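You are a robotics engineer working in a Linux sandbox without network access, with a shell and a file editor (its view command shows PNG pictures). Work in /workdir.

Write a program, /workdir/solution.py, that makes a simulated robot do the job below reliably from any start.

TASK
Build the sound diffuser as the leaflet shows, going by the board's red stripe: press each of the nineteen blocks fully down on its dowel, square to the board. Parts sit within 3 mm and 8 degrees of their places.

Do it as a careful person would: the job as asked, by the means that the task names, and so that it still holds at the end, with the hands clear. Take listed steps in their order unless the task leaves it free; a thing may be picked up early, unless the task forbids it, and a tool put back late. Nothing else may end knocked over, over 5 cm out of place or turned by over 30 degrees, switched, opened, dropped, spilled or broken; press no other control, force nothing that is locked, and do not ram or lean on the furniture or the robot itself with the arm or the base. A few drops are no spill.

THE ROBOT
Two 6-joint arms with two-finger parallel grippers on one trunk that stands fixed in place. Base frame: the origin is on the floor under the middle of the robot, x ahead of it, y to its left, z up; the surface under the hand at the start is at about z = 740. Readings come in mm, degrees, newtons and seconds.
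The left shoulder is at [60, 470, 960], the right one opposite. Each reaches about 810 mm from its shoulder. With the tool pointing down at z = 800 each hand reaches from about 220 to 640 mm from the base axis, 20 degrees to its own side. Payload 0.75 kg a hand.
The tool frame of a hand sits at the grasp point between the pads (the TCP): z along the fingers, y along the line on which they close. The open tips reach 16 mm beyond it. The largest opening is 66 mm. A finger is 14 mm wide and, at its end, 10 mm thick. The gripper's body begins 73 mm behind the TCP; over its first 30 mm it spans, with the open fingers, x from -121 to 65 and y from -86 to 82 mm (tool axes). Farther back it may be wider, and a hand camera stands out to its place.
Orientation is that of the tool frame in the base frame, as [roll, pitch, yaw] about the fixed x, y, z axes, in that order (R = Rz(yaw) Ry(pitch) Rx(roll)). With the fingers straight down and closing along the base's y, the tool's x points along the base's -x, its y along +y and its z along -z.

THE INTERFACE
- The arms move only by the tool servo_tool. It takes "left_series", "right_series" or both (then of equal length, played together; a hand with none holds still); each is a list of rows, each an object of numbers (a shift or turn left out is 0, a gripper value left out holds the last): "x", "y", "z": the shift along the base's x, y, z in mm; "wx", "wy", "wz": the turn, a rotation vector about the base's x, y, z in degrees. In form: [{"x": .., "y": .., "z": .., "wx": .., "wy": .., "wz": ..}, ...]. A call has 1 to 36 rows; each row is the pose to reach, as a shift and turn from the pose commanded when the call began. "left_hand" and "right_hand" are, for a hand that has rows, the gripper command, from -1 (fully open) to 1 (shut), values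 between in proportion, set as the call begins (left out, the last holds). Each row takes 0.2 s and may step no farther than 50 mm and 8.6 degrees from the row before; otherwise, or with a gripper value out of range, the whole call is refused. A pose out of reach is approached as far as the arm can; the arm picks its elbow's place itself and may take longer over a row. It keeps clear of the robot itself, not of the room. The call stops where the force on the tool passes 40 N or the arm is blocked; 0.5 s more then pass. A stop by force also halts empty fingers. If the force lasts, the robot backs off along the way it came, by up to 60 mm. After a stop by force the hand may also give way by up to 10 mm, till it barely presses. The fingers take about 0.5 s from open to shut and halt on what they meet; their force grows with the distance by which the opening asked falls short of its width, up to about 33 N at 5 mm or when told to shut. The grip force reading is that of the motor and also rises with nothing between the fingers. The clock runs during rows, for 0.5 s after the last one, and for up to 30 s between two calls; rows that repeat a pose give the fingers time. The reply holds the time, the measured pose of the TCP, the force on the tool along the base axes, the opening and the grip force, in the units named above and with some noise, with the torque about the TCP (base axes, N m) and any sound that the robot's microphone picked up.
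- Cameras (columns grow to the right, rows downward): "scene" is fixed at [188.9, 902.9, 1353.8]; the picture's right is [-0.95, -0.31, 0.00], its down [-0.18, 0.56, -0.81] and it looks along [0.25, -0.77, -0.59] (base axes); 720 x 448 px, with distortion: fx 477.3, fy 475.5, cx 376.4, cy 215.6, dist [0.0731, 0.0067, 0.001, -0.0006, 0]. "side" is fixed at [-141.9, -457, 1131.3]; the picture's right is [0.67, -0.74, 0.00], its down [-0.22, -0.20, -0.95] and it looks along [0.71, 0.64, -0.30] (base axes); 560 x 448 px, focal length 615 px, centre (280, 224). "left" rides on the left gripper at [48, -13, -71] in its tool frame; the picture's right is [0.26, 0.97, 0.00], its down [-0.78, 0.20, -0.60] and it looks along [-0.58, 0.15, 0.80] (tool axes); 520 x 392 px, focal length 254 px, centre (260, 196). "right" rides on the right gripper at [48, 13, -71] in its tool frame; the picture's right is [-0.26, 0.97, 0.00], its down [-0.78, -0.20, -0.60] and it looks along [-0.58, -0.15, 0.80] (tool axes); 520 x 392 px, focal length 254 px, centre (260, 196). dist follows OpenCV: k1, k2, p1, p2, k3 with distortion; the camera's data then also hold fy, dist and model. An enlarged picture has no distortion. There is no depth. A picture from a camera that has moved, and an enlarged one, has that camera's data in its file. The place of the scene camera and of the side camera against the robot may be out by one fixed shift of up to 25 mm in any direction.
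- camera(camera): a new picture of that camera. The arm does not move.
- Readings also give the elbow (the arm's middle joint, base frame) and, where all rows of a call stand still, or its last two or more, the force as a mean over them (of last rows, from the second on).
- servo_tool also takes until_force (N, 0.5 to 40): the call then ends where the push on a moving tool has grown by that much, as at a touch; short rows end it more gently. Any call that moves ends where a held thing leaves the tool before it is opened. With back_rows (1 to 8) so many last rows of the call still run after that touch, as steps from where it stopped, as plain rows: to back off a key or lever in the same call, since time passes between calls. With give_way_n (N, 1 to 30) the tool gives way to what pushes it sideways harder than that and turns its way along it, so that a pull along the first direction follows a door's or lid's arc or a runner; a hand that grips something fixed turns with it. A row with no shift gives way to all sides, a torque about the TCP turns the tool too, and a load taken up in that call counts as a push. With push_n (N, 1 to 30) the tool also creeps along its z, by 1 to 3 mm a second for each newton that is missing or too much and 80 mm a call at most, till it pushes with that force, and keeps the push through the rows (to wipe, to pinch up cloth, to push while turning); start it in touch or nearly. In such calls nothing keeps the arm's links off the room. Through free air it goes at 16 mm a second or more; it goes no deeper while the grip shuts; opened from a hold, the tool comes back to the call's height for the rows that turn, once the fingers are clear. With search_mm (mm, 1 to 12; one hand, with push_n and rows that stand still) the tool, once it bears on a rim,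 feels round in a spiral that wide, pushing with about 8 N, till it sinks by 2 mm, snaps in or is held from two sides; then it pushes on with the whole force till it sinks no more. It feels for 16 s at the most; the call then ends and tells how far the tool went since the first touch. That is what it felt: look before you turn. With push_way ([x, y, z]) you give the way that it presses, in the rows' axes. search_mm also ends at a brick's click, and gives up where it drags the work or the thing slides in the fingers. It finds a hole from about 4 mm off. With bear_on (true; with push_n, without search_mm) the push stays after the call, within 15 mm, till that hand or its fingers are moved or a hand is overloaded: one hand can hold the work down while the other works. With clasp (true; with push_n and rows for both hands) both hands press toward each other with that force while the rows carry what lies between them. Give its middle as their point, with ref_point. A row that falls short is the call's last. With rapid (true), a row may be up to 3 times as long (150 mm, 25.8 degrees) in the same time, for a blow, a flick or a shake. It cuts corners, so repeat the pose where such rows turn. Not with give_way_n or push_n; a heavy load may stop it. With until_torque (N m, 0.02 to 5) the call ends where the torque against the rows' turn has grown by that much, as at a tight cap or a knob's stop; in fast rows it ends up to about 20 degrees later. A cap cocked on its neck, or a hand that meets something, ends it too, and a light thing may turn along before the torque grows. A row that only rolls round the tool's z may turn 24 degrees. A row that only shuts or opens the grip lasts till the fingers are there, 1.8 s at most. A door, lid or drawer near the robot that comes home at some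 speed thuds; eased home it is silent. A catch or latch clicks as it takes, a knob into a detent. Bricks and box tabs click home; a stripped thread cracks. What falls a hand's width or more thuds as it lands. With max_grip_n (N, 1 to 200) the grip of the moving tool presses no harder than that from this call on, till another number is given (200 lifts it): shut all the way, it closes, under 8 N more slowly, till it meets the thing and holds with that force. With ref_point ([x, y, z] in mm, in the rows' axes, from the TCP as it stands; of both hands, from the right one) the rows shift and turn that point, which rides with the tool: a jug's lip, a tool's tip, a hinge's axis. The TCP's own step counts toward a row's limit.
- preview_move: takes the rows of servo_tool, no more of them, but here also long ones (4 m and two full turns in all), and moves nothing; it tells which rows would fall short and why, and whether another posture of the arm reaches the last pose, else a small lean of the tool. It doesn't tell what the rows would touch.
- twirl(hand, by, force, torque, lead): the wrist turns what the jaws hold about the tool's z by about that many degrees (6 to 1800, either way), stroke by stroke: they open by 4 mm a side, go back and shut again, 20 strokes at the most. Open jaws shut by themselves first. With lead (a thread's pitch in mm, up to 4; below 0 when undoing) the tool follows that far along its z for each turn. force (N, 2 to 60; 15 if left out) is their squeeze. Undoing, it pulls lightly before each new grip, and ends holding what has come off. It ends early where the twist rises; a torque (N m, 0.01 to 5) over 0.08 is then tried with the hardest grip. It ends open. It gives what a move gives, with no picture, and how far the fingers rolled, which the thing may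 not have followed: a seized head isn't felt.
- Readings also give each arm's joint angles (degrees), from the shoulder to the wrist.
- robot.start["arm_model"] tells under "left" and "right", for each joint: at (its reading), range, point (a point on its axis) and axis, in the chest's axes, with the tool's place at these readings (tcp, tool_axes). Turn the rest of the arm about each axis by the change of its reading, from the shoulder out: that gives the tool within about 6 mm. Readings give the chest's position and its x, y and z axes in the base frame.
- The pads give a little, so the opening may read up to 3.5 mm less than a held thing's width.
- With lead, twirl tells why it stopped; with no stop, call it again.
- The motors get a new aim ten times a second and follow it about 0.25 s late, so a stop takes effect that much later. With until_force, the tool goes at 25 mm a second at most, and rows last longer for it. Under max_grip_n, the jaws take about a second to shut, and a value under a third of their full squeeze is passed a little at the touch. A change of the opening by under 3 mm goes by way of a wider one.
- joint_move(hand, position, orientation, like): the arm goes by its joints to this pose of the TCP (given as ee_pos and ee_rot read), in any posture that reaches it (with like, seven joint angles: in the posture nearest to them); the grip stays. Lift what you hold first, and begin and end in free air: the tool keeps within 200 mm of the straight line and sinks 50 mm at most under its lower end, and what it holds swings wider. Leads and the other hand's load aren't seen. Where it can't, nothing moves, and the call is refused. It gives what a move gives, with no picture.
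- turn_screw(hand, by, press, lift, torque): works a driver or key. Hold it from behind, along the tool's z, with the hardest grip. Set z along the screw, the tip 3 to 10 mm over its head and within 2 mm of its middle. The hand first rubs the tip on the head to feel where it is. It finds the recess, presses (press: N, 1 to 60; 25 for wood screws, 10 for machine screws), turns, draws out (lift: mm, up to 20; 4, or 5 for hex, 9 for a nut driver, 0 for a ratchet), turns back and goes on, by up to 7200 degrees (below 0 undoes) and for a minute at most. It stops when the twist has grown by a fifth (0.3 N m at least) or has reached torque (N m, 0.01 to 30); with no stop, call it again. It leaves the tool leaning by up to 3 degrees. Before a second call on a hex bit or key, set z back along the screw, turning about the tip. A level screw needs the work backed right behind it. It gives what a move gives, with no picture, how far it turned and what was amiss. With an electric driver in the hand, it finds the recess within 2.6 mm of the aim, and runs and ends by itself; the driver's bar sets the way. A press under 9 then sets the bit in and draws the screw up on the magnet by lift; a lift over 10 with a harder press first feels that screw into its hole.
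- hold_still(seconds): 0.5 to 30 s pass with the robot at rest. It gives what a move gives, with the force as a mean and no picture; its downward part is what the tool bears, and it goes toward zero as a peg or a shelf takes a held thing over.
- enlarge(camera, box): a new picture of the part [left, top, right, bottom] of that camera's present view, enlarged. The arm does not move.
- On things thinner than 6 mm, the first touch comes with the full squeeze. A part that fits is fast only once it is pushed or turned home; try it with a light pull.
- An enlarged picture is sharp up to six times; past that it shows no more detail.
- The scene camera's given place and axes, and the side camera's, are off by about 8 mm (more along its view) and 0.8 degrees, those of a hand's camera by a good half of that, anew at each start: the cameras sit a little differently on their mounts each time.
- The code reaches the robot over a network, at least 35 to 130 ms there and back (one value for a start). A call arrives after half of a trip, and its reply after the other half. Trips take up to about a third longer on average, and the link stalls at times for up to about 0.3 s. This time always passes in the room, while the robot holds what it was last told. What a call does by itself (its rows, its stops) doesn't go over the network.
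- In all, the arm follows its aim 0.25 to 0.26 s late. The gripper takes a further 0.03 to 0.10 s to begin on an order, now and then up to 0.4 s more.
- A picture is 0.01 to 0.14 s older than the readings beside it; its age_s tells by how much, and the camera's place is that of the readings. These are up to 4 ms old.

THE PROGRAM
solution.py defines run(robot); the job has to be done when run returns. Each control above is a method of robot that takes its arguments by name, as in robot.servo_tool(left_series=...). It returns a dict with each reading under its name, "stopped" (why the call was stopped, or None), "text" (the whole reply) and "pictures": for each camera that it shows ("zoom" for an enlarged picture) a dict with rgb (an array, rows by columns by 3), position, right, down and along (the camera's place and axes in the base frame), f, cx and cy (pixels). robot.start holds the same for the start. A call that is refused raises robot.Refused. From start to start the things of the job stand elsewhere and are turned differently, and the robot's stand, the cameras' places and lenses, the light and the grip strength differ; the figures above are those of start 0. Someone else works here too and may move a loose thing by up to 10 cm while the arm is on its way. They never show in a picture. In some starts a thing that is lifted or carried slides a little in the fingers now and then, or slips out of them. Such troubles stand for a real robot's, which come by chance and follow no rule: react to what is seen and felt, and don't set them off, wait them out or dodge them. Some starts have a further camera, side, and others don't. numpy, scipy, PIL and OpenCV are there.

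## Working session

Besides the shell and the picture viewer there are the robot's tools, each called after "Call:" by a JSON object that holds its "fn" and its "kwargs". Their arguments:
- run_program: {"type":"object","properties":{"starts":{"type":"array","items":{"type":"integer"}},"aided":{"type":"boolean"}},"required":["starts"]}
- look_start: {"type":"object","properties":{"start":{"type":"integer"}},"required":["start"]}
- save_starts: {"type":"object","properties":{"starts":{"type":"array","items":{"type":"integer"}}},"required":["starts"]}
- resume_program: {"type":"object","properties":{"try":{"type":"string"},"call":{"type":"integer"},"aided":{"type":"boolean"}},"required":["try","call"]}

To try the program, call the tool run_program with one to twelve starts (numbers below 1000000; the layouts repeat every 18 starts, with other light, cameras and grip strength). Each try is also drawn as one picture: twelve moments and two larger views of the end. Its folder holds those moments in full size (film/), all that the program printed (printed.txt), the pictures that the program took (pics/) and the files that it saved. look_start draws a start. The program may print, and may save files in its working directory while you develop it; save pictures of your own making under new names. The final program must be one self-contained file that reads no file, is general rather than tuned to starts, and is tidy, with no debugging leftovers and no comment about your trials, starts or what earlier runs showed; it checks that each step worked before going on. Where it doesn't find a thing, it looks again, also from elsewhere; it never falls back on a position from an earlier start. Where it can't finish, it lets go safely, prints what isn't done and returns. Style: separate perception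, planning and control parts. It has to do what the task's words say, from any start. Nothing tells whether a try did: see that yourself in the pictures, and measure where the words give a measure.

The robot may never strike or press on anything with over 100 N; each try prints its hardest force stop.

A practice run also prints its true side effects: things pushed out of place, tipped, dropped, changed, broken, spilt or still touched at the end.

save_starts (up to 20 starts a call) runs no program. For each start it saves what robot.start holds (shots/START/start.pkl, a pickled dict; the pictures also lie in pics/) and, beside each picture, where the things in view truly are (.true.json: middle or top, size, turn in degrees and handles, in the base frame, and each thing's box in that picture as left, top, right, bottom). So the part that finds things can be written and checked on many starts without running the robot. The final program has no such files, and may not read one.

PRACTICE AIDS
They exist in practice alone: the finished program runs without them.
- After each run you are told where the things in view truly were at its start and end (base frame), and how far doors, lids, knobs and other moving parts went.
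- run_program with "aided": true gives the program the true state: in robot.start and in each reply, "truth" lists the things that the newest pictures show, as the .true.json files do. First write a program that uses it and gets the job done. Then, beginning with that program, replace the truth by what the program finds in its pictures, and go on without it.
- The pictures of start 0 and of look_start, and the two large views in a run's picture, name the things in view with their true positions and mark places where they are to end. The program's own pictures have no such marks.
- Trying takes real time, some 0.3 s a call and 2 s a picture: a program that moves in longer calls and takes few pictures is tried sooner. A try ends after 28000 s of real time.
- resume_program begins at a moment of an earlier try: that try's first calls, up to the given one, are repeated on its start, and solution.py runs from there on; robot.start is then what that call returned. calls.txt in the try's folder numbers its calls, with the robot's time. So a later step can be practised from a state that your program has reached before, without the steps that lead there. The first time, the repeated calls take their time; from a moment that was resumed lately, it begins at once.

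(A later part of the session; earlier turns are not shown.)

```bash
cd /workdir; sed -n 38,75p src/c_percept.py; cat src/d_find.py
```

```text
        self.size = np.array(self.rgb.shape[1::-1])
        axes = np.c_[picture["right"], picture["down"], picture["along"]]
        self.reported = pose_of(Rotation.from_matrix(axes).as_matrix(), picture["position"])
        self.pose = self.reported
        self.riders = NO_SOLIDS      # solids that ride with the camera, in its own frame
        self.grey = None             # the table's colour as this camera sees it
        self.smooth = cv2.GaussianBlur(self.rgb, (0, 0), 0.7)
        self.slopes = [cv2.Scharr(self.smooth, cv2.CV_32F, 1 - k, k) / 32 for k in (0, 1)]
        self.level = cv2.GaussianBlur(self.rgb.max(2), (0, 0), 4.0) + 25
        self._edge_maps = {}

    @property
    def eye(self):
        return self.pose[:3, 3]

    def project(self, points):
        local = (points - self.eye) @ self.pose[:3, :3]
        return local[..., :2] / np.maximum(local[..., 2:], 1.0) * self.f + self.centre

    def inside(self, pixels, border=3):
        return ((pixels > border) & (pixels < self.size - 1 - border)).all(-1)

    def across(self, points, tangents):
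        """The pixels of edge points, and the unit steps across the edges there."""
        pixels = self.project(points)
        along = unit(self.project(points + 0.1 * tangents) - pixels)
        return pixels, along[..., ::-1] * [1, -1]

    def shows(self, points, things=()):
        """Which points lie in the picture with nothing in front of them."""
        solids = np.concatenate([carry_planes(self.pose, self.riders)] + [t.solids for t in things])
        hidden = blocked(self.eye, points + 3 * unit(self.eye - points), solids, 0.0).any(1)
        return self.inside(self.project(points)) & ~hidden

    def add_riders(self, solids):
        self.riders = np.concatenate([self.riders, solids])
        self.__dict__.pop("past_riders", None)



# ======================================================================================
# Perception: finding the kit and reading the leaflet
# ======================================================================================

STEP = 2.5
WORK_X, WORK_Y = np.arange(200.0, 780.0, STEP), np.arange(-480.0, 780.0, STEP)
ON_TABLE = spread(0, 0.15, 0.1, 0)
STANDING, LYING = np.eye(4), turned(y=QUARTER)


def grid_place(points):
    """The column and row of the work area's grid under each point."""
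    return (points[..., :2] - [WORK_X[0], WORK_Y[0]]) / STEP


def footprints(things):
    """A mask of the work area's grid under the things."""
    mask = np.zeros((len(WORK_Y), len(WORK_X)), np.uint8)
    for thing in things:
        cv2.fillConvexPoly(mask, cv2.convexHull(np.round(grid_place(thing.corners)).astype(np.int32)), 1)
    return mask


def yaw_turns(first, last, step, lie=STANDING):
    """A lie turned about the vertical; the three numbers are in degrees."""
    return [turned(z=yaw * DEG) @ lie for yaw in np.arange(first, last, step)]


def table_grey(views):
    """The middling colour of what is grey in the middle of the work area."""
    grid = grid_of(np.arange(320, 600, 8), np.arange(-250, 550, 8), TABLE_Z)
    colours = np.concatenate([sample(view.smooth, view.project(grid))[
        sample(view.past_riders, view.project(grid)) > 0.9] for view in views])
    return np.median(colours[np.ptp(colours, axis=1) < 0.35 * colours.max(1)], axis=0)


def patches(view, mask, height, width):
    """Lays a mask on a level; gives the places of its patches that are so wide, nearest first."""
    grid = grid_of(WORK_X, WORK_Y, height)
    fill = cv2.blur(sample(mask, view.project(grid)), (int(width / STEP),) * 2)
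    steep = np.linalg.norm(grid[..., :2] - view.eye[:2], axis=2) < 1.8 * (view.eye[2] - height)
    count, labels = cv2.connectedComponents(((fill > 0.88) & steep).astype(np.uint8))
    groups = [grid[labels == k] for k in range(1, count)]
    return sorted(groups, key=lambda places: np.linalg.norm(places.mean(0) - view.eye))


def find_board(view, camera_sigma):
    """The board, by its red stripe. The believed camera is levelled on it."""
    believed = view.pose
    for places in patches(view, view.colours["red"] * view.past_riders, TABLE_Z + BOARD_TOP, 5):
        middle = places.mean(0)
        way = np.linalg.svd(places - middle, full_matrices=False)[2][0]
        if not 50 < np.ptp(places @ way) < 150:
            continue
        poses = [shifted(*middle) @ turned(z=np.arctan2(*way[1::-1] * sign)) @ shifted(y=-STRIPE_Y)
                 for sign in (-1, 1)]
        wood = grid_of(np.arange(-80, 81, 20), np.arange(-80, 81, 20), 0)
        pose = max(poses, key=lambda p: sample(view.colours["brown"], view.project(carry(p, wood))).sum())
        board, yaw = Thing(board_shape(), pose), yaw_of(pose) / DEG
        near = carry(pose, grid_of(np.arange(-40, 41, 2.5), np.arange(-9, 10, 3), -BOARD_TOP)).reshape(-1, 3)
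        search(view, [board], yaw_turns(yaw - 6, yaw + 7, 2), near, 4, view.past_riders)
        fit = refine_one(view, board, ON_TABLE + spread(50, yaw=20), (), (14, 9, 5, 3, 2), camera_sigma)
        if fit.count(board) > 60 and fit.share(board) > 0.65:
            return board
        view.pose = believed
    return None


def follow_board(view, board, seated, others):
    """Finds a board that has been shifted, with all that sits on it; tells whether it did."""
    before, things = board.pose, [board] + seated
    yaw, steps = yaw_of(before) / DEG, np.arange(-120, 121, 5.0)
    near = (board.middle + grid_of(steps, steps, 0)).reshape(-1, 3)
    for turns, blur in ((yaw_turns(yaw - 30, yaw + 31, 3), 5), (None, 2)):
        if turns is None:
            turns = [turn @ pose_of(board.pose[:3, :3]) for turn in yaw_turns(-3, 3.1, 1)]
            near = (board.middle + grid_of(steps / 15, steps / 15, 0)[::3, ::3]).reshape(-1, 3)
        search(view, things, turns, near, blur, view.past(others))
    sigmas = np.concatenate([spread(), ON_TABLE + spread(8, yaw=4)] + [spread()] * len(seated))
    fit = refine(view, things, np.diag(sigmas ** 2), others)
    if fit.count(*things) > 80 and fit.share(*things) > 0.65:
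        return True
    board.pose = before
    return False


def find_leaflet(view, board, others):
    """The card that stands near the board and faces the robot."""
    lean = turned(x=CARD_LEAN)
    card = Thing(leaflet_shape(), lean)
    places = grid_of(np.arange(90, 330, 7), np.arange(-220, 221, 7), 1).reshape(-1, 3) + board.middle
    panel = [*PRINT_MIDDLE, 0] + grid_of(np.arange(-40, 41, 20), np.arange(-40, 41, 20), 0).reshape(-1, 3)
    free = view.past(others)
    printed = free * sum(view.colours[name] for name in ("yellow", "blue", "brown"))
    tries = []
    for turn in yaw_turns(-126, -53, 4, lean):
        likely = places[sample(printed, view.project(places[:, None] + carry(turn, panel))).mean(1) > 0.4]
        if len(likely):
            tries.append((search(view, [card], [turn], likely, 4, free), card.pose))
    for _, card.pose in sorted(tries, key=lambda entry: -entry[0])[:3]:
        fit = refine_one(view, card, spread(10, 1, 0.7, 4), others, (8, 5, 3, 2))
        if fit.count(card) > 70 and fit.share(card) > 0.72:
            return card
    return None


def colour_share(view, block, others):
    """How much of a block's top is in sight, and how much of that has the block's colour."""
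    face = top_face(block)
    seen = view.shows(face, others)
    return seen.mean(), sample(view.colours[block.colour], view.project(face))[seen].sum() / max(seen.sum(), 1)


def stands_free(block, others):
    core = carry(block.placed, block_skin(block.colour, 3.0))
    return gap_between(core, np.concatenate([NO_SOLIDS] + [thing.solids for thing in others])) > 0


def block_merit(view, block, others):
    """Fits a supposed block; gives the share of its edges that are there, or 0 if it is unlikely."""
    fit = refine_one(view, block, ON_TABLE + spread(4, yaw=6), others)
    whole = facing_edges(view, block).sum()
    seen, coloured = colour_share(view, block, others)
    likely = fit.count(block) > 0.55 * whole and seen > 0.6 and coloured > 0.8 and stands_free(block, others)
    return fit.share(block) * likely


def find_blocks(view, colour, lie, known):
    """Blocks of one colour that rest on the table in one lie and are not known yet."""
    height = np.abs(lie[2, :3]) @ block_half(colour)
    turns = yaw_turns(0, 90 if lie is STANDING else 180, 6, lie)
    blur = 2 if view.eye[2] - TABLE_Z > 250 else 3
    found, tried = [], [np.full(3, np.inf)]
    while True:
        others = known + found
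        free = view.past([thing for thing in others if thing.colour])
        count = len(tried)
        for places in patches(view, view.colours[colour] * free, TABLE_Z + 2 * height, 18):
            places = places - [0, 0, height]
            places = places[np.linalg.norm(places[:, None] - tried, axis=2).min(1) > 14]
            if not 3 < len(places) < 1500:
                continue
            block = new_block(colour, lie)
            if search(view, [block], turns, places[::len(places) // 500 + 1], blur, free) < 0.5:
                tried += list(places[::4])
                continue
            tried.append(block.middle)
            if block_merit(view, block, others) > 0.68:
                found.append(block)
                break
        if len(tried) == count or len(tried) > 1500:
            return found


def fit_load(view, mount, load, others):
    """Finds how a block lies in the fingers, also if it has slid; gives the share that matches."""
    believed, view.pose, before = view.pose, mount, load.pose
    others = [Thing(thing.shape, mount @ inverse(believed) @ thing.placed) for thing in others]
    sigma = np.array([3, 1, 4, 1.5 * DEG, 4 * DEG, 1.5 * DEG])
    tries = [(refine_one(view, load, sigma, others, (9, 5, 3, 2)).share(load), load.pose)]
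    if tries[0][0] < 0.85:
        slides = np.array([(x, 0, z) for x in np.arange(-14, 14.1, 1.0) for z in np.arange(-14, 24, 1.5)])
        for pitch in np.arange(-40, 41, 4) * DEG:
            pose = turned(y=pitch) @ before
            score = search(view, [load], [pose_of(pose[:3, :3])], pose[:3, 3] + slides, 3, view.past_riders)
            tries.append((score, load.pose))
        starts, tries = sorted(tries[1:], key=lambda entry: -entry[0])[:3], tries[:1]
        for _, load.pose in starts:
            tries.append((refine_one(view, load, sigma, others).share(load) - 0.05, load.pose))
    share, load.pose = max(tries, key=lambda entry: entry[0])
    view.pose = believed
    return share


def printed_colour(tint):
    """The colour of a square on the card, given as a share of the paper's; None for bare board."""
    light, blue = tint.max(), tint[2] / tint[0]
    if blue > 1.45:
        return "blue"
    if light > 0.6:
        return "yellow" if blue < 0.6 else "white"
    return None if blue < 0.76 else "black"


def plan_points(card, points):
    """Where points of the board's plane lie in the card's view from above."""
    flat = PRINT_MIDDLE + PRINT_SCALE * np.asarray(points, float)
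    return carry(card.pose, np.c_[flat, np.zeros(len(flat))])


def read_plan(view, card, others):
    """The colour for each cell, as the card's view from above shows it; None if unreadable."""
    def colour_at(points, turn=np.eye(2)):
        points = plan_points(card, np.asarray(points) @ turn.T)
        colours = sample(view.smooth, view.project(points))[view.shows(points, others)]
        return np.median(colours, axis=0) if 2 * len(colours) >= len(points) else np.full(3, np.nan)

    paper = colour_at([(x, y) for x in (-120, 120) for y in range(-90, 91, 20)])
    turns = [turned(z=k * QUARTER)[:2, :2] for k in range(4)]
    stripes = np.array([colour_at([(x, STRIPE_Y) for x in range(-50, 51, 10)], turn) for turn in turns])
    patch = np.array(list(itertools.product((-7, 0, 7), repeat=2)))
    turn = turns[np.nan_to_num(stripes[:, 0] / stripes[:, 1]).argmax()]
    tints = np.array([colour_at(cell_centre(cell) + patch, turn) for cell in CELLS]) / paper
    if np.isnan(tints).any() or np.isnan(stripes).any():
        return None
    plan = {cell: colour for cell, colour in zip(CELLS, map(printed_colour, tints)) if colour}
    return plan if all(list(plan.values()).count(c) == n for c, n in COUNTS.items()) else None
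```

```bash
cd /workdir; cat src/e_map.py src/f_kin.py
```

```text
# ======================================================================================
# Perception: the map, and where the hands truly are in it
# ======================================================================================

class Calibration:
    """Where a tool truly is for given joint readings.

    The unknowns are the zero of each joint, the offsets of the tool and of the shoulder,
    and a small rest that holds only near the posture of the last picture.
    """

    REST = spread(0.6, 0.6, 0.15, 0.15)
    PRIOR = np.r_[np.array([1, 1, 1, 2.5, 2.5, 4]) * DEG, spread(4, 4, 0.6, 0.6), spread(4, 4, 0.4, 0.4), REST]
    size = len(PRIOR)

    def __init__(self, chain):
        self.chain = chain
        self.errors = np.zeros(self.size)
        self.last_joints = np.zeros(6)

    def adjust(self, step):
        self.errors = self.errors + step

    def _ends(self, errors):
        shoulder = shifted(*self.chain.shoulder)
        return nudged(shoulder, errors[12:18]) @ inverse(shoulder), nudged(np.eye(4), errors[6:12])

    def tool(self, joints, errors=None):
        errors = self.errors if errors is None else errors
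        base, offset = self._ends(errors)
        return nudged(base @ self.chain.forward(joints + errors[:6]) @ offset, errors[18:])

    def reading_for(self, tool):
        """The joint readings at which the tool truly has this pose."""
        base, offset = self._ends(self.errors)
        return self.chain.joints(inverse(base) @ nudged(tool, -self.errors[18:]) @ inverse(offset)) - self.errors[:6]

    def slopes(self, joints, mount):
        """The camera's twist for a small change of each unknown."""
        here = self.tool(joints) @ mount
        return np.array([twist_between(here, self.tool(joints, self.errors + step) @ mount) / 1e-4
                         for step in np.eye(self.size) * 1e-4]).T

    def fade(self, joints):
        """Forgets the rest as far as the arm has moved; gives what is kept and the new doubt."""
        kept = np.exp(-0.1 - np.linalg.norm(joints - self.last_joints) / (30 * DEG))
        self.last_joints = joints
        scale = np.r_[np.ones(18), np.full(6, kept)]
        self.errors = self.errors * scale
        drift = np.r_[np.full(6, 0.01 * DEG), spread(0.03, 0.03, 0.005, 0.005), spread(0.03, 0.03)]
        return scale, np.r_[drift, self.REST * np.sqrt(1 - kept ** 2)]


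class Belief:
    """One covariance for the poses of all things and the calibrations of both arms."""

    def __init__(self):
        self.members, self.covariance = [], np.zeros((0, 0))

    def rows(self, *members):
        first = dict(zip(self.members, np.cumsum([0] + [member.size for member in self.members])))
        return np.array([first[member] + k for member in members for k in range(member.size)], int)

    def add(self, member, sigma):
        self.members.append(member)
        self.covariance = np.pad(self.covariance, (0, member.size))
        self.loosen(member, sigma)

    def drop(self, member):
        rows = self.rows(member)
        self.covariance = np.delete(np.delete(self.covariance, rows, 0), rows, 1)
        self.members.remove(member)

    def loosen(self, member, sigma, scale=1.0):
        rows = self.rows(member)
        self.covariance[rows] *= np.reshape(scale, (-1, 1))
        self.covariance[:, rows] *= scale
        self.covariance[rows, rows] += sigma ** 2

    def prior(self, calibration, slopes, things):
        """How the camera and the things hang on all unknowns, and their covariance."""
        matrix = np.zeros((6 + 6 * len(things), len(self.covariance)))
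        matrix[:6, self.rows(calibration)] = slopes
        matrix[np.arange(6, len(matrix)), self.rows(*things)] = 1
        return matrix, matrix @ self.covariance @ matrix.T

    def update(self, matrix, prior, fit):
        gain = np.linalg.solve(prior, matrix @ self.covariance).T
        step = gain @ fit.step
        self.covariance = self.covariance - gain @ (prior - fit.covariance) @ gain.T
        self.covariance = (self.covariance + self.covariance.T) / 2
        for member in self.members:
            member.adjust(step[self.rows(member)])


class World:
    """All that the pictures have shown."""

    UNKNOWN = ON_TABLE + spread(60, yaw=30)

    def __init__(self, calibrations):
        self.belief = Belief()
        for calibration in calibrations:
            self.belief.add(calibration, calibration.PRIOR)
        self.board = self.leaflet = self.plan = None
        self.loose, self.seated = [], {}
        self.fit = Fit({}, {}, None, None)      # of the last picture
        self.board_lost = False
        self.bare = np.zeros((len(WORK_Y), len(WORK_X)), bool)      # seen to be table
        self.strange = np.zeros_like(self.bare)                     # seen to be something else
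        self.stale = np.zeros_like(self.bare)                       # not seen since a block went missing

    @property
    def blocks(self):
        return self.loose + list(self.seated.values())

    @property
    def things(self):
        return [thing for thing in (self.board, self.leaflet) if thing] + self.blocks

    @property
    def table(self):
        """A mask of the work area's grid that the table spans."""
        mask = np.zeros(self.bare.shape, np.uint8)
        if self.bare.any():
            cv2.fillConvexPoly(mask, cv2.convexHull(np.argwhere(self.bare)[:, ::-1].astype(np.int32)), 1)
        return mask

    @property
    def foreign(self):
        """Where something stands on the table that is not known as part of the kit."""
        odd = self.strange & ~self.bare & (cv2.erode(self.table, disc(4)) > cv2.dilate(footprints(self.things), disc(3)))
        return cv2.morphologyEx(odd.astype(np.uint8), cv2.MORPH_OPEN, disc(4)) > 0

    def free_places(self, block):
        """Points of the table where that block could stand, well clear of all else."""
        others = [thing for thing in self.things if thing is not block]
        ground = cv2.morphologyEx(self.bare.astype(np.uint8), cv2.MORPH_CLOSE, disc(3))
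        free = cv2.erode(ground, disc(12), borderValue=0) > cv2.dilate(footprints(others), disc(16))
        return grid_of(WORK_X, WORK_Y, TABLE_Z)[::4, ::4][free[::4, ::4]]

    def lacking(self, colour):
        """How many blocks of a colour are neither on the table nor on the board."""
        return COUNTS[colour] - sum(block.colour == colour for block in self.blocks)

    def open_cells(self, colour):
        return [cell for cell in self.plan if self.plan[cell] == colour and cell not in self.seated]

    def confirms(self, *things):
        """Did the last picture show these things where they are believed to be?"""
        return self.fit.count(*things) >= 25 and self.fit.share(*things) > 0.6

    def confirms_board(self):
        return self.confirms(self.board, *self.seated.values())

    def set_plan(self, plan):
        self.plan = plan
        self._show_dowels()

    def _show_dowels(self):
        self.board.shape = board_shape(tuple(cell for cell in self.plan if cell not in self.seated))

    def add_loose(self, block, sigma=UNKNOWN):
        self.loose.append(block)
        self.belief.add(block, sigma)

    def add_seated(self, cell):
        self.seated[cell] = new_block(self.plan[cell], seat_pose(cell, self.plan[cell]), self.board)
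        self.belief.add(self.seated[cell], spread(0.7, 3, 1.5, 3))
        self._show_dowels()

    def remove(self, block):
        self.belief.drop(block)
        self.loose = [other for other in self.loose if other is not block]
        self.seated = {cell: other for cell, other in self.seated.items() if other is not block}
        if self.plan:
            self._show_dowels()

    def lose(self, block):
        """A block is not where it was."""
        self.remove(block)
        self.forget_near(block.middle)

    def forget_near(self, place):
        """Something may now lie near this place, so the table there has to be seen again."""
        self.stale |= np.linalg.norm(grid_of(WORK_X, WORK_Y, 0)[..., :2] - place[:2], axis=2) < 130

    def board_touched(self):
        self.belief.loosen(self.board, spread(1.5, yaw=0.7))

    def observe(self, view, calibration, joints, mount):
        """Takes in a picture from a hand's camera; tells whether it could be placed in the map."""
        scale, drift = calibration.fade(joints)
        self.belief.loosen(calibration, drift, scale)
        view.pose = anchor = calibration.tool(joints) @ mount
        slopes = calibration.slopes(joints, mount)
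        self.fit = Fit({}, {}, None, None)
        if self.board is None:
            self.board = find_board(view, spread(8, 8, 3, 0.1))
            if self.board is None:
                return False
            self.belief.add(self.board, self.UNKNOWN)
        things = [t for t in self.things if view.inside(view.project(carry(t.placed, t.shape.points))).any()]
        if self.board not in things:
            things.insert(0, self.board)
        for thing in things:
            self.belief.loosen(thing, spread(0.15, 0.2, 0.2, 0.4) if thing.parent else spread(0.3, yaw=0.25))
        priors = {thing: thing.pose for thing in self.things}

        def fitted(things, reaches):
            matrix, prior = self.belief.prior(calibration, slopes, things)
            others = [thing for thing in self.things if thing not in things]
            poses = [anchor] + [priors.setdefault(thing, thing.pose) for thing in things]
            return matrix, prior, refine(view, things, prior, others, reaches, poses)

        doubt = self._aim_doubt(self.belief.prior(calibration, slopes, things)[1])
        unsure = doubt > 2.5
        if unsure:
            aim_camera(view, things, min(doubt, 12))
        *_, fit = fitted(things, (11, 7, 4, 2) if doubt > 1.5 else (7, 4, 2))
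        placed = not unsure or (fit.count(*things) > 12 * min(doubt, 10) and fit.share(*things) > 0.65)
        if placed:
            things = self._revise(view, things, fit, priors, anchor if not unsure else view.pose)
            matrix, prior, self.fit = fitted(things, (4, 2))
        for thing, pose in priors.items():
            thing.pose = pose
        if placed:
            self.belief.update(matrix, prior, self.fit)
            calibration.errors[18:] += twist_between(calibration.tool(joints), view.pose @ inverse(mount))
            self._note_table(view)
        return placed

    @staticmethod
    def _aim_doubt(prior):
        """By how many degrees at the most the camera's aim may be out against the things."""
        sigma = np.sqrt(np.diag(np.linalg.inv(np.linalg.inv(prior)[:6, :6])))
        return 3 * (sigma[3:].max() + sigma[:3].max() / 300) / DEG

    def _revise(self, view, things, fit, priors, camera):
        """Follows things that have been moved and takes in new ones; gives those to be fitted."""
        weak = [t for t in things if t.parent is None and fit.count(t) >= 20 and fit.share(t) < 0.55]
        seated = list(self.seated.values())
        if fit.count(self.board, *seated) >= 30:
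            self.board_lost = fit.share(self.board, *seated) < 0.5
        if self.board_lost:
            view.pose = camera
            for thing in [self.board] + seated:
                thing.pose = priors[thing]
            if follow_board(view, self.board, seated, self.loose):
                self.board_lost, priors[self.board] = False, self.board.pose
                self.belief.loosen(self.board, self.UNKNOWN)
        weak = [thing for thing in weak if thing is not self.board]
        for thing in weak:
            thing.pose = priors[thing]
        fresh = self._discover(view, [thing for thing in self.things if thing not in weak])
        for block in [thing for thing in weak if thing.colour]:
            seen, coloured = colour_share(view, block, self.things)
            if (seen > 0.4 and coloured < 0.6) or not stands_free(block, fresh):
                self.lose(block)
        for block in fresh:
            self._take_in(block, fit)
        if self.leaflet is None:
            self.leaflet = find_leaflet(view, self.board, self.blocks)
            if self.leaflet:
                self.belief.add(self.leaflet, spread(60, 1, 0.7, 30))
                fresh.append(self.leaflet)
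        left_out = weak + ([self.board] + seated if self.board_lost else [])
        return [thing for thing in things + fresh if thing in self.things and thing not in left_out]

    def _discover(self, view, known):
        fresh = []
        for colour in reversed(HEIGHTS):
            fresh += find_blocks(view, colour, STANDING, known + fresh)
        return fresh

    def _take_in(self, block, fit):
        """One block too many is a known one that has been moved, if one is near and unseen."""
        def distance(other):
            return np.linalg.norm(other.middle - block.middle)

        twins = [other for other in self.loose
                 if other.colour == block.colour and fit.share(other) < 0.55 and distance(other) < 140]
        if self.lacking(block.colour) <= 0 and twins:
            self.remove(min(twins, key=distance))
        self.add_loose(block)

    def _note_table(self, view):
        """Notes where the table shows bare, and where something that is not of the kit."""
        grid = grid_of(WORK_X, WORK_Y, TABLE_Z)
        pixels = view.project(grid)
        steep = np.linalg.norm(grid[..., :2] - view.eye[:2], axis=2) < 1.3 * (view.eye[2] - TABLE_Z)
        seen = (sample(cv2.erode(view.past(self.things), disc(3)), pixels) > 0.9) & steep
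        bare = cv2.morphologyEx(sample(view.colours["table"], pixels), cv2.MORPH_OPEN, disc(3)) > 0.9
        self.bare |= seen & bare
        self.strange |= seen & ~bare
        self.stale &= ~(seen & bare)

# ======================================================================================
# Planning: the arm's kinematics
# ======================================================================================

TOOL_DOWN = turned(y=np.pi)


class Chain:
    """An arm of six joints: turn, shoulder, elbow, and a roll-bend-roll wrist."""

    def __init__(self, model, chest):
        shoulder, elbow, wrist = (np.array(model["point"][k]) for k in (1, 3, 5))
        self.shoulder = shoulder + chest
        self.upper = np.linalg.norm(elbow - shoulder)
        self.fore = np.linalg.norm(wrist - elbow)
        self.hand = np.linalg.norm(np.array(model["tcp"]) - wrist)
        forearm = (wrist - elbow) / self.fore
        bend = np.arccos(forearm @ (elbow - shoulder) / self.upper)
        self.crank = model["at"][3] * DEG - bend
        self.limits = np.array([model["range"][k] for k in (0, 1, 3, 4, 5, 6)]) * DEG

    def frames(self, joints):
        """The frame at each joint after its turn, and the tool's."""
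        elbow = self.upper * np.array([np.sin(self.crank), 0, np.cos(self.crank)])
        links = [self.shoulder, np.zeros(3), elbow, np.zeros(3), [0, 0, self.fore], np.zeros(3)]
        pose, frames = np.eye(4), []
        for link, axis, angle in zip(links, (2, 1, 1, 2, 1, 2), joints):
            pose = pose @ pose_of(rotation_of(np.eye(3)[axis] * angle), link)
            frames.append(pose)
        return frames + [pose @ shifted(z=self.hand)]

    def forward(self, joints):
        return self.frames(joints)[-1]

    def jacobian(self, joints):
        """The tool's twist for a small turn of each joint."""
        *frames, tool = self.frames(joints)
        axes = np.array([frame[:3, axis] for frame, axis in zip(frames, (2, 1, 1, 2, 1, 2))])
        arms = tool[:3, 3] - np.array([frame[:3, 3] for frame in frames])
        return np.c_[np.cross(axes, arms), axes].T

    def wrist(self, tool):
        return tool[:3, 3] - self.hand * tool[:3, 2] - self.shoulder

    def joints(self, tool):
        """The elbow-up joint angles for a tool pose; the arm is stretched if it is too far."""
        x, y, z = self.wrist(tool)
        a, b = self.upper, self.fore
        bend = np.arccos(np.clip((x * x + y * y + z * z - a * a - b * b) / (2 * a * b), -1, 1))
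        upper = np.arctan2(np.hypot(x, y), z) - np.arctan2(b * np.sin(bend), a + b * np.cos(bend))
        turn = np.arctan2(y, x)
        r = (rotation_of([0, 0, turn]) @ rotation_of([0, upper + bend, 0])).T @ tool[:3, :3]
        return np.array([turn, upper - self.crank, bend + self.crank, np.arctan2(r[1, 2], r[0, 2]),
                         np.arccos(np.clip(r[2, 2], -1, 1)), np.arctan2(r[2, 1], -r[2, 0])])

    def slack(self, joints):
        """By about how many mm a posture lies inside the range that the arm works well in."""
        a, b = self.upper, self.fore
        stretch = a + b - 12 - np.sqrt(a * a + b * b + 2 * a * b * np.cos(joints[2] - self.crank))
        room = min((joints - self.limits[:, 0]).min(), (self.limits[:, 1] - joints).min()) - 8 * DEG
        return min(stretch, 300 * room, 300 * (joints[4] - 22 * DEG), 300 * (75 * DEG - abs(joints[3])))

    def lag(self, joints, heading):
        """By how much each joint stays behind its command: its sag, and friction against its heading."""
        frames = self.frames(joints)
        upper, fore, hand = np.diff([frames[k][:3, 3] for k in (1, 2, 4, 6)], axis=0) @ frames[0][:3, 0] / 100
        lever = -self.jacobian(joints)[2] / 100
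        sag = [0, -0.314 * upper - 0.191 * fore - 0.155 * hand, -0.141 * fore + 0.31 * hand,
               -0.225 * lever[3], -0.082 * lever[4], 0]
        friction = np.array([0.168, 0.103 + 0.147 * abs(upper + fore), 0.345, 0.184, 0.234, 0.125])
        return (sag + heading * friction) * DEG
```

```bash
cd /workdir; cat src/g_plan.py src/h_control.py
```

```text
# ======================================================================================
# Planning: grips, routes and viewpoints
# ======================================================================================

PAD_Z = TIP_Z - 8           # the middle of what the pads grip with, in the tool frame
TILTS = (0, -12, 12, 22, 32, 40)
DEPTHS = {"white": (10,), "yellow": (12, 26), "blue": (12, 24, 36), "black": (12, 24, 36)}
GRASP_OPENING, RELEASE_OPENING = 48.0, 40.0
HOVER = 22.0                # the fingertips wait that far over a block
FOREIGN_TOP = TABLE_Z + 100
SIGHT = unit(np.array([-0.3, 0.0, 1.0]))    # where a hand's camera sees past the fingers


class Room:
    """What a hand has to keep clear of."""

    def __init__(self, world, without=None):
        things = [thing for thing in world.things if thing is not without]
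        self.boxes = np.concatenate([NO_SOLIDS] + [thing.solids for thing in things])
        corners = np.concatenate([np.zeros((0, 8, 3))] + [carry(t.placed, t.shape.corners) for t in things])
        self.low, self.high = corners.min(1), corners.max(1)
        cells = cv2.distanceTransform((~world.foreign).astype(np.uint8), cv2.DIST_L2, 3)
        self.nearness = np.maximum(20 - cells, 0) * STEP

    def gap(self, points, enough=25.0):
        """How far the points stay from the table and the kit, up to what is enough."""
        near = ((self.low < points.max(0) + enough) & (self.high > points.min(0) - enough)).all(1)
        return min(enough, points[:, 2].min() - TABLE_Z, gap_between(points, self.boxes[near]))

    def foreign_gap(self, points):
        """How far the points stay from what else stands on the table."""
        beside = 20 * STEP - sample(self.nearness, grid_place(points))
        return np.hypot(beside, np.maximum(points[:, 2] - FOREIGN_TOP, 0)).min()


@dataclass(frozen=True)
class Grip:
    """A way to hold a block: the tool leans by tilt degrees, and the pads lie depth mm below the top."""
    arm: object
    colour: str
    tilt: float
    depth: float

    @cached_property
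    def pose(self):
        """The tool's pose in the block's frame."""
        return (shifted(z=HEIGHTS[self.colour] / 2 - self.depth) @ turned(y=-self.tilt * DEG)
                @ TOOL_DOWN @ shifted(z=-PAD_Z))

    @property
    def hover(self):
        return self.depth + TIP_Z - PAD_Z + HOVER

    @property
    def cost(self):
        return self.tilt ** 2 / 40 + 0.3 * (max(DEPTHS[self.colour]) - self.depth)


@dataclass
class Move:
    """A block is to be taken with a grip, and go into a cell or else onto a spot of the table."""
    cost: float
    block: Thing
    grip: Grip
    cell: tuple = None
    spot: np.ndarray = None


def station(arm, room, pose, grip_pose, rise, opening):
    """The cost of holding a block at a pose, and the best of the block's four like turns."""
    best = np.inf, None
    for quarter in range(4):
        turn = pose @ turned(z=quarter * QUARTER)
        tool = turn @ grip_pose
        slack = arm.slack(tool)
        if slack >= 0:
            slack = min(slack, arm.slack(shifted(z=rise) @ tool))
        if slack < 0:
            continue
        skin = carry(tool, hand_skin(opening))
        gap, joints = room.gap(skin, 10), arm.calibration.reading_for(tool)
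        cost = (0.35 * (10 - gap) ** 2 + 0.3 * max(20 - slack, 0) + 2 * abs(joints[5]) + 3 * abs(joints[3])
                + 4 * max(10 - room.foreign_gap(skin), 0))
        if gap > 2 and cost < best[0]:
            best = cost, turn
    return best


def gates(world, cell):
    """What a block's foot passes on its way into a cell, from the top: height and room to the side."""
    levels = {DOWEL_LENGTH: np.zeros(2)}
    for other, block in world.seated.items():
        away = np.subtract(cell, other)
        if np.abs(away).max() == 1:
            height = HEIGHTS[block.colour]
            levels[height] = levels.get(height, 0) + away / (away @ away) ** 1.5
    return [(height, np.clip(levels[height], -1, 1)) for height in sorted(levels, reverse=True)]


def within_reach(arm, tool):
    """The pose, leant outward as far as the arm needs to reach it."""
    out = unit((tool[:3, 3] - arm.chain.shoulder) * [1, 1, 0])
    for lean in np.arange(0, 40, 1.5) * DEG:
        pose = nudged(tool, np.r_[0, 0, 0, np.cross(out, [0, 0, 1]) * lean])
        if arm.slack(pose) > -3:
            return pose
    return tool


def eased(span):
    """Shares of a way that is so many full steps long, with a gentle start and end."""
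    count = int(span * 1.5) + 2
    return (1 - np.cos(np.arange(1, count + 1) / count * np.pi)) / 2


def upright_leg(arm, tool, start, end):
    """Poses straight over the tool's, from one height to another."""
    if abs(end - start) < 1:
        return []
    return [within_reach(arm, shifted(z=start + share * (end - start) - tool[2, 3]) @ tool)
            for share in eased(abs(end - start) / 22)]


def level_leg(arm, start, end):
    """Poses at one height on which the arm swings by its joints."""
    first, last = arm.calibration.reading_for(start), arm.calibration.reading_for(end)
    span = max(np.linalg.norm((end - start)[:3, 3]) / 28, np.abs(last - first).max() / (6 * DEG))
    poses = [arm.calibration.tool(first + share * (last - first)) for share in eased(span)]
    return [within_reach(arm, shifted(z=start[2, 3] - pose[2, 3]) @ pose) for pose in poses]


def route(arm, room, goal):
    """Up, across at the least height that is clear, and down to the goal."""
    start, body = arm.tool, hand_skin(round(arm.opening))
    if arm.load:
        body = np.r_[body, carry(arm.load.pose, block_skin(arm.load.colour))]
    lowest = max(start[2, 3], goal[2, 3])
    for top in np.arange(lowest, max(lowest, 1010) + 1, 12):
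        ends = [within_reach(arm, shifted(z=top - pose[2, 3]) @ pose) for pose in (start, goal)]
        across = level_leg(arm, *ends)
        if all(room.gap(points) > 17 and room.foreign_gap(points) > 12
               for points in (carry(pose, body) for pose in ends + across)):
            break
    return upright_leg(arm, start, start[2, 3], top) + across + upright_leg(arm, goal, top, goal[2, 3])


class Planner:
    """Chooses what to do next, from the map and from what has failed so far."""

    RELAY_COST, FAILURE_COST = 22.0, 18.0

    def __init__(self, world, arms):
        self.world, self.arms = world, arms
        self.failures = Counter()
        self.eyes = []      # the places that the cameras have looked from

    def grasp(self, grip, block, room=None):
        """The cost of taking a block, and its pose as the grip is to meet it."""
        return station(grip.arm, room or Room(self.world, block), block.placed, grip.pose, grip.hover, GRASP_OPENING)

    def seating(self, arm, grip_pose, cell, room=None):
        """The cost of pressing a block into a cell, and its pose there."""
        seat = self.world.board.pose @ seat_pose(cell, self.world.plan[cell])
        rise = gates(self.world, cell)[0][0] + 8
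        return station(arm, room or Room(self.world), seat, grip_pose, rise, RELEASE_OPENING)

    def _options(self, colour, target, cost_of):
        """The grips that can serve a block or a cell, with their costs."""
        room = Room(self.world, target)
        grips = itertools.starmap(Grip, itertools.product(self.arms, [colour], TILTS, DEPTHS[colour]))
        costs = {grip: cost_of(grip, room)[0] + self.FAILURE_COST * self.failures[target, grip.arm, grip.tilt]
                 for grip in grips}
        return {grip: cost for grip, cost in costs.items() if cost < np.inf}

    def next_move(self, colour):
        """The best move toward the farthest open cell that can be served; None if there is none."""
        world = self.world
        picks = {block: self._options(colour, block, lambda grip, room: self.grasp(grip, block, room))
                 for block in world.loose if block.colour == colour}

        def distance(cell):
            place = carry(world.board.pose, [*cell_centre(cell), 0])
            return min(np.linalg.norm(place - arm.chain.shoulder) for arm in self.arms)

        for cell in sorted(world.open_cells(colour), key=distance, reverse=True):
            seats = self._options(colour, cell, lambda grip, room: self.seating(grip.arm, grip.pose, cell, room))
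            moves = [Move(cost + seats[grip] + grip.cost, block, grip, cell)
                     for block in picks for grip, cost in picks[block].items() if grip in seats]
            best = min(moves, key=lambda move: move.cost, default=None)
            bound = best.cost if best else np.inf
            best = self._relay(picks, seats, bound) or best
            if best:
                return best
        return None

    def _relay(self, picks, seats, bound):
        """A move to a spot where another grip takes the block over, if that costs less than the bound."""
        pairs = [(cost + first.cost + seats[second] + second.cost + self.RELAY_COST, block, first, second)
                 for block in picks for first, cost in picks[block].items() for second in seats if first != second]
        best = None
        tried = set()
        for cost, block, first, second in sorted(pairs, key=lambda pair: pair[0]):
            kind = first.arm, first.tilt, second.arm, second.tilt
            if cost >= bound or kind in tried:
                continue
            tried.add(kind)
            extra, spot = self.spot_for(block, [(grip.arm, grip.pose) for grip in (first, second)])
            if cost + extra < bound:
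                bound, best = cost + extra - 5, Move(cost + extra, block, first, spot=spot)
        return best

    def spot_for(self, block, holds, near=None):
        """The cost and the pose of a free spot on the table where each of the holds can serve the block."""
        world, room = self.world, Room(self.world, block)
        places = world.free_places(block) + [0, 0, HEIGHTS[block.colour] / 2]
        strain = np.zeros(len(places))
        for arm, grip_pose in holds:
            wrist = carry(grip_pose, [0, 0, -arm.chain.hand])
            reach = np.hypot(np.linalg.norm((places - arm.chain.shoulder)[:, :2], axis=1) + wrist[0],
                             places[:, 2] + wrist[2] + 45 - arm.chain.shoulder[2])
            strain = np.maximum(strain, reach - (arm.chain.upper + arm.chain.fore - 12))
        near = world.board.middle if near is None else near
        order = np.argsort(np.linalg.norm(places - near, axis=1))
        best = np.inf, None
        for place in places[order[strain[order] <= 0][:60:2]]:
            for pose in self._turns_at(place, holds):
                cost = 0.01 * np.linalg.norm(place - near)
                for arm, grip_pose in holds:
                    if cost < best[0]:
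                        cost += 0.5 * station(arm, room, pose, grip_pose, 45, GRASP_OPENING)[0]
                best = min(best, (cost, pose), key=lambda entry: entry[0])
            if best[0] < 10:
                break
        return best

    @staticmethod
    def _turns_at(place, holds):
        """Poses at a place that face the arms, each alone and both at once."""
        yaws = [np.arctan2(*(place - arm.chain.shoulder)[1::-1]) for arm, _ in holds]
        between = yaws[0] + wrapped(yaws[-1] - yaws[0], QUARTER) / 2
        return [shifted(*place) @ turned(z=yaw) for yaw in (between, between + 30 * DEG, between - 30 * DEG)]

    def blind_spot(self, searched):
        """The place on the table where a block is most likely to have been overlooked."""
        world, grid = self.world, grid_of(WORK_X, WORK_Y, TABLE_Z)
        unseen = (~world.bare | world.stale) & (world.table > cv2.dilate(footprints(world.things), disc(3)))
        reach = np.min([np.linalg.norm((grid - arm.chain.shoulder)[..., :2], axis=2) for arm in self.arms], 0)
        score = cv2.blur(np.float32(unseen & (reach < 680)) * (1 + 2 * world.stale), (15, 15)) + 1e-3 * world.table
        score = score * np.exp(-np.linalg.norm(grid - world.board.middle, axis=2) / 400)
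        for place in searched:
            score *= 1 - 0.9 * np.exp(-(np.linalg.norm(grid - place, axis=2) / 90) ** 2)
        return grid.reshape(-1, 3)[score.argmax()]

    def viewpoint(self, points, distance, arms=None):
        """An arm and a pose from which its camera sees the points, from a new side if it can."""
        room, target, best = Room(self.world), points.mean(0), (np.inf, None, None)
        for arm, lean, yaw, far in itertools.product(arms or self.arms, (-15, 0, 15, 30, 45), range(-180, 180, 30),
                                                     (1.0, 1.3)):
            turn = turned(z=yaw * DEG) @ turned(y=-lean * DEG) @ TOOL_DOWN
            eye = target - carry(turn, SIGHT) * distance * far
            tool = shifted(*eye - carry(turn, arm.mount[:3, 3])) @ turn
            stale = sum(np.exp(-np.linalg.norm(eye - old) / 60) for old in self.eyes[-12:])
            cost = 0.02 * abs(lean) + far + 1.5 * stale + np.linalg.norm((tool - arm.tool)[:3, 3]) / 500
            if cost > best[0] or tool[2, 3] < FOREIGN_TOP + 40 or arm.slack(tool) < 3:
                continue
            cost += 6 * blocked(eye, points + 3 * unit(eye - points), room.boxes, 0.0).any(1).mean()
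            if cost < best[0] and room.gap(carry(tool, hand_skin(FULL_OPENING))) >= 25:
                best = cost, arm, tool
        return best[1:]


# ======================================================================================
# Control: one arm with its gripper and its camera
# ======================================================================================

ROW_KEYS = ("x", "y", "z", "wx", "wy", "wz")
ROW_UNITS = np.array([1, 1, 1, DEG, DEG, DEG])
JOINT_STIFFNESS = np.array([280.0, 280.0, 280.0, 40.0, 40.0, 40.0]) * 1000    # N mm per radian
DEAD_ZONE = np.array([0.04, 0.04, 0.04, 0.1, 0.1, 0.1]) * DEG


class Setback(Exception):
    """A step went wrong, and the job has to be planned anew."""


class Arm:
    """One arm. Its aims are true tool poses in the map; the lag of its joints is allowed for."""

    def __init__(self, robot, side):
        self.robot, self.side = robot, side
        self.chain = Chain(robot.start["arm_model"][side], np.array(robot.start["chest position"]))
        self.calibration = Calibration(self.chain)
        self._take(robot.start)
        self.command = self.reading
        self.command_known = False
        self.trim = np.zeros(6)     # what the joints have lately lagged beyond the usual
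        self.heard = ""
        self.nominal_mount = inverse(self.reading) @ View(robot.start["pictures"][side]).reported
        self.mount = self.nominal_mount     # the camera's pose in the tool frame
        self.grey = None
        self.load = None            # the block in the fingers, in the tool frame

    def _take(self, reply):
        turn = Rotation.from_euler("xyz", reply[self.side + "_ee_rot"], degrees=True).as_matrix()
        self.reading = pose_of(turn, reply[self.side + "_ee_pos"])
        self.opening = reply[self.side + "_width"]
        self.angles = reply[self.side + "_joint angles"]

    @property
    def joints(self):
        return self.chain.joints(self.reading)

    @property
    def tool(self):
        return self.calibration.tool(self.joints)

    def slack(self, tool):
        return self.chain.slack(self.calibration.reading_for(tool))

    def take_bearings(self):
        """Commands the present pose outright, so that rows start from a known one. Needs free air."""
        if not self.command_known:
            pose = self.chain.forward(self.joints + self.chain.lag(self.joints, 0))
            angles = Rotation.from_matrix(pose[:3, :3]).as_euler("xyz", degrees=True)
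            try:
                reply = self.robot.joint_move(hand=self.side, position=pose[:3, 3].tolist(),
                                              orientation=angles.tolist(), like=list(self.angles))
            except self.robot.Refused:
                return
            self._take(reply)
            self.command, self.command_known = pose, not reply["stopped"]

    def _send(self, commands, **options):
        """Plays commanded poses as rows."""
        rows = []
        for last, pose in zip([self.command] + commands, commands):
            twist = twist_between(last, pose)
            count = int(max(np.linalg.norm(twist[:3]) / 48, np.linalg.norm(twist[3:]) / (8 * DEG))) + 1
            rows += [nudged(last, twist * (k + 1) / count) for k in range(count)]
        while rows:
            twists = list(itertools.takewhile(lambda twist: np.linalg.norm(twist[3:]) < 160 * DEG,
                                              (twist_between(self.command, row) for row in rows[:36])))
            series = [dict(zip(ROW_KEYS, map(float, twist / ROW_UNITS))) for twist in twists]
            reply = self.robot.servo_tool(**{self.side + "_series": series}, **options)
            self._take(reply)
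            self.heard += " ".join(re.findall(r"heard: (.*)", reply["text"]))
            self.command, rows = rows[len(series) - 1], rows[len(series):]
            if reply["stopped"] or "out of reach" in reply["text"]:
                self.command, self.command_known = self.reading, False
                raise Setback(f"the {self.side} arm stopped: {reply['stopped'] or 'out of reach'}")

    def follow(self, path, push=0.0):
        """Goes through tool poses, one a row, and bears down with so many newtons at the end."""
        last, heading, commands = self.joints, np.zeros(6), []
        for k, pose in enumerate(path):
            aim = self.calibration.reading_for(pose)
            moving = np.abs(aim - last) > DEAD_ZONE
            heading, last = np.where(moving, np.sign(aim - last), heading), np.where(moving, aim, last)
            lean = -self.chain.jacobian(aim)[2] * push * (k + 1) / len(path) / JOINT_STIFFNESS
            commands.append(self.chain.forward(aim + self.chain.lag(aim, heading) + self.trim + lean))
        self._send(commands)

    def travel(self, route):
        self.trim = np.zeros(6)
        self.follow(route)
        self.take_bearings()

    def glide(self, goal, step=8.0, push=0.0):
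        """Goes straight to the goal, by so many mm a row, and slows down at the end."""
        start = self.tool
        twist = twist_between(start, goal)
        count = int(max(np.linalg.norm(twist[:3]) / step, np.linalg.norm(twist[3:]) / (3 * DEG)) * 1.5) + 2
        self.follow([nudged(start, twist * share) for share in np.sin(np.arange(1, count + 1) / count * QUARTER)], push)

    def miss(self, goal):
        """How far the foot of the held block, or else the tool, lies from where the goal has it."""
        point = carry(self.load.pose, -block_half(self.load.colour) * [0, 0, 1]) if self.load else np.zeros(3)
        return carry(self.tool, point) - carry(goal, point)

    def settle(self, goal, within, tries=4):
        """Glides to a goal in free air, and corrects till it is within so many mm sideways."""
        for attempt in range(tries):
            if np.linalg.norm(self.miss(goal) * [1, 1, 0.4]) < within:
                return
            if attempt:
                error = self.calibration.reading_for(goal) - self.joints
                self.trim += np.clip(0.4 * error, -0.12 * DEG, 0.12 * DEG)
            self.glide(goal)

    def relax(self):
        """Stops pushing, and stays where it is."""
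        self.follow([self.tool] * 2)

    def set_opening(self, opening):
        if abs(opening - self.opening) > 1.5:
            self._send([self.command], **{self.side + "_hand": 1 - 2 * opening / FULL_OPENING})

    def holds_block(self):
        return SIDE - 4 < self.opening < SIDE + 2.5

    def snapshot(self):
        picture = self.robot.camera(camera=self.side)["pictures"][self.side]
        self.reading = View(picture).reported @ inverse(self.nominal_mount)
        return picture

    def view_of(self, picture):
        """A picture of this arm's camera as a view, posed as the calibration believes, and the joints then."""
        view = View(picture)
        joints = self.chain.joints(view.reported @ inverse(self.nominal_mount))
        view.pose, view.grey = self.calibration.tool(joints) @ self.mount, self.grey
        view.add_riders(carry_planes(inverse(self.mount), finger_solids(self.opening)))
        return view, joints
```

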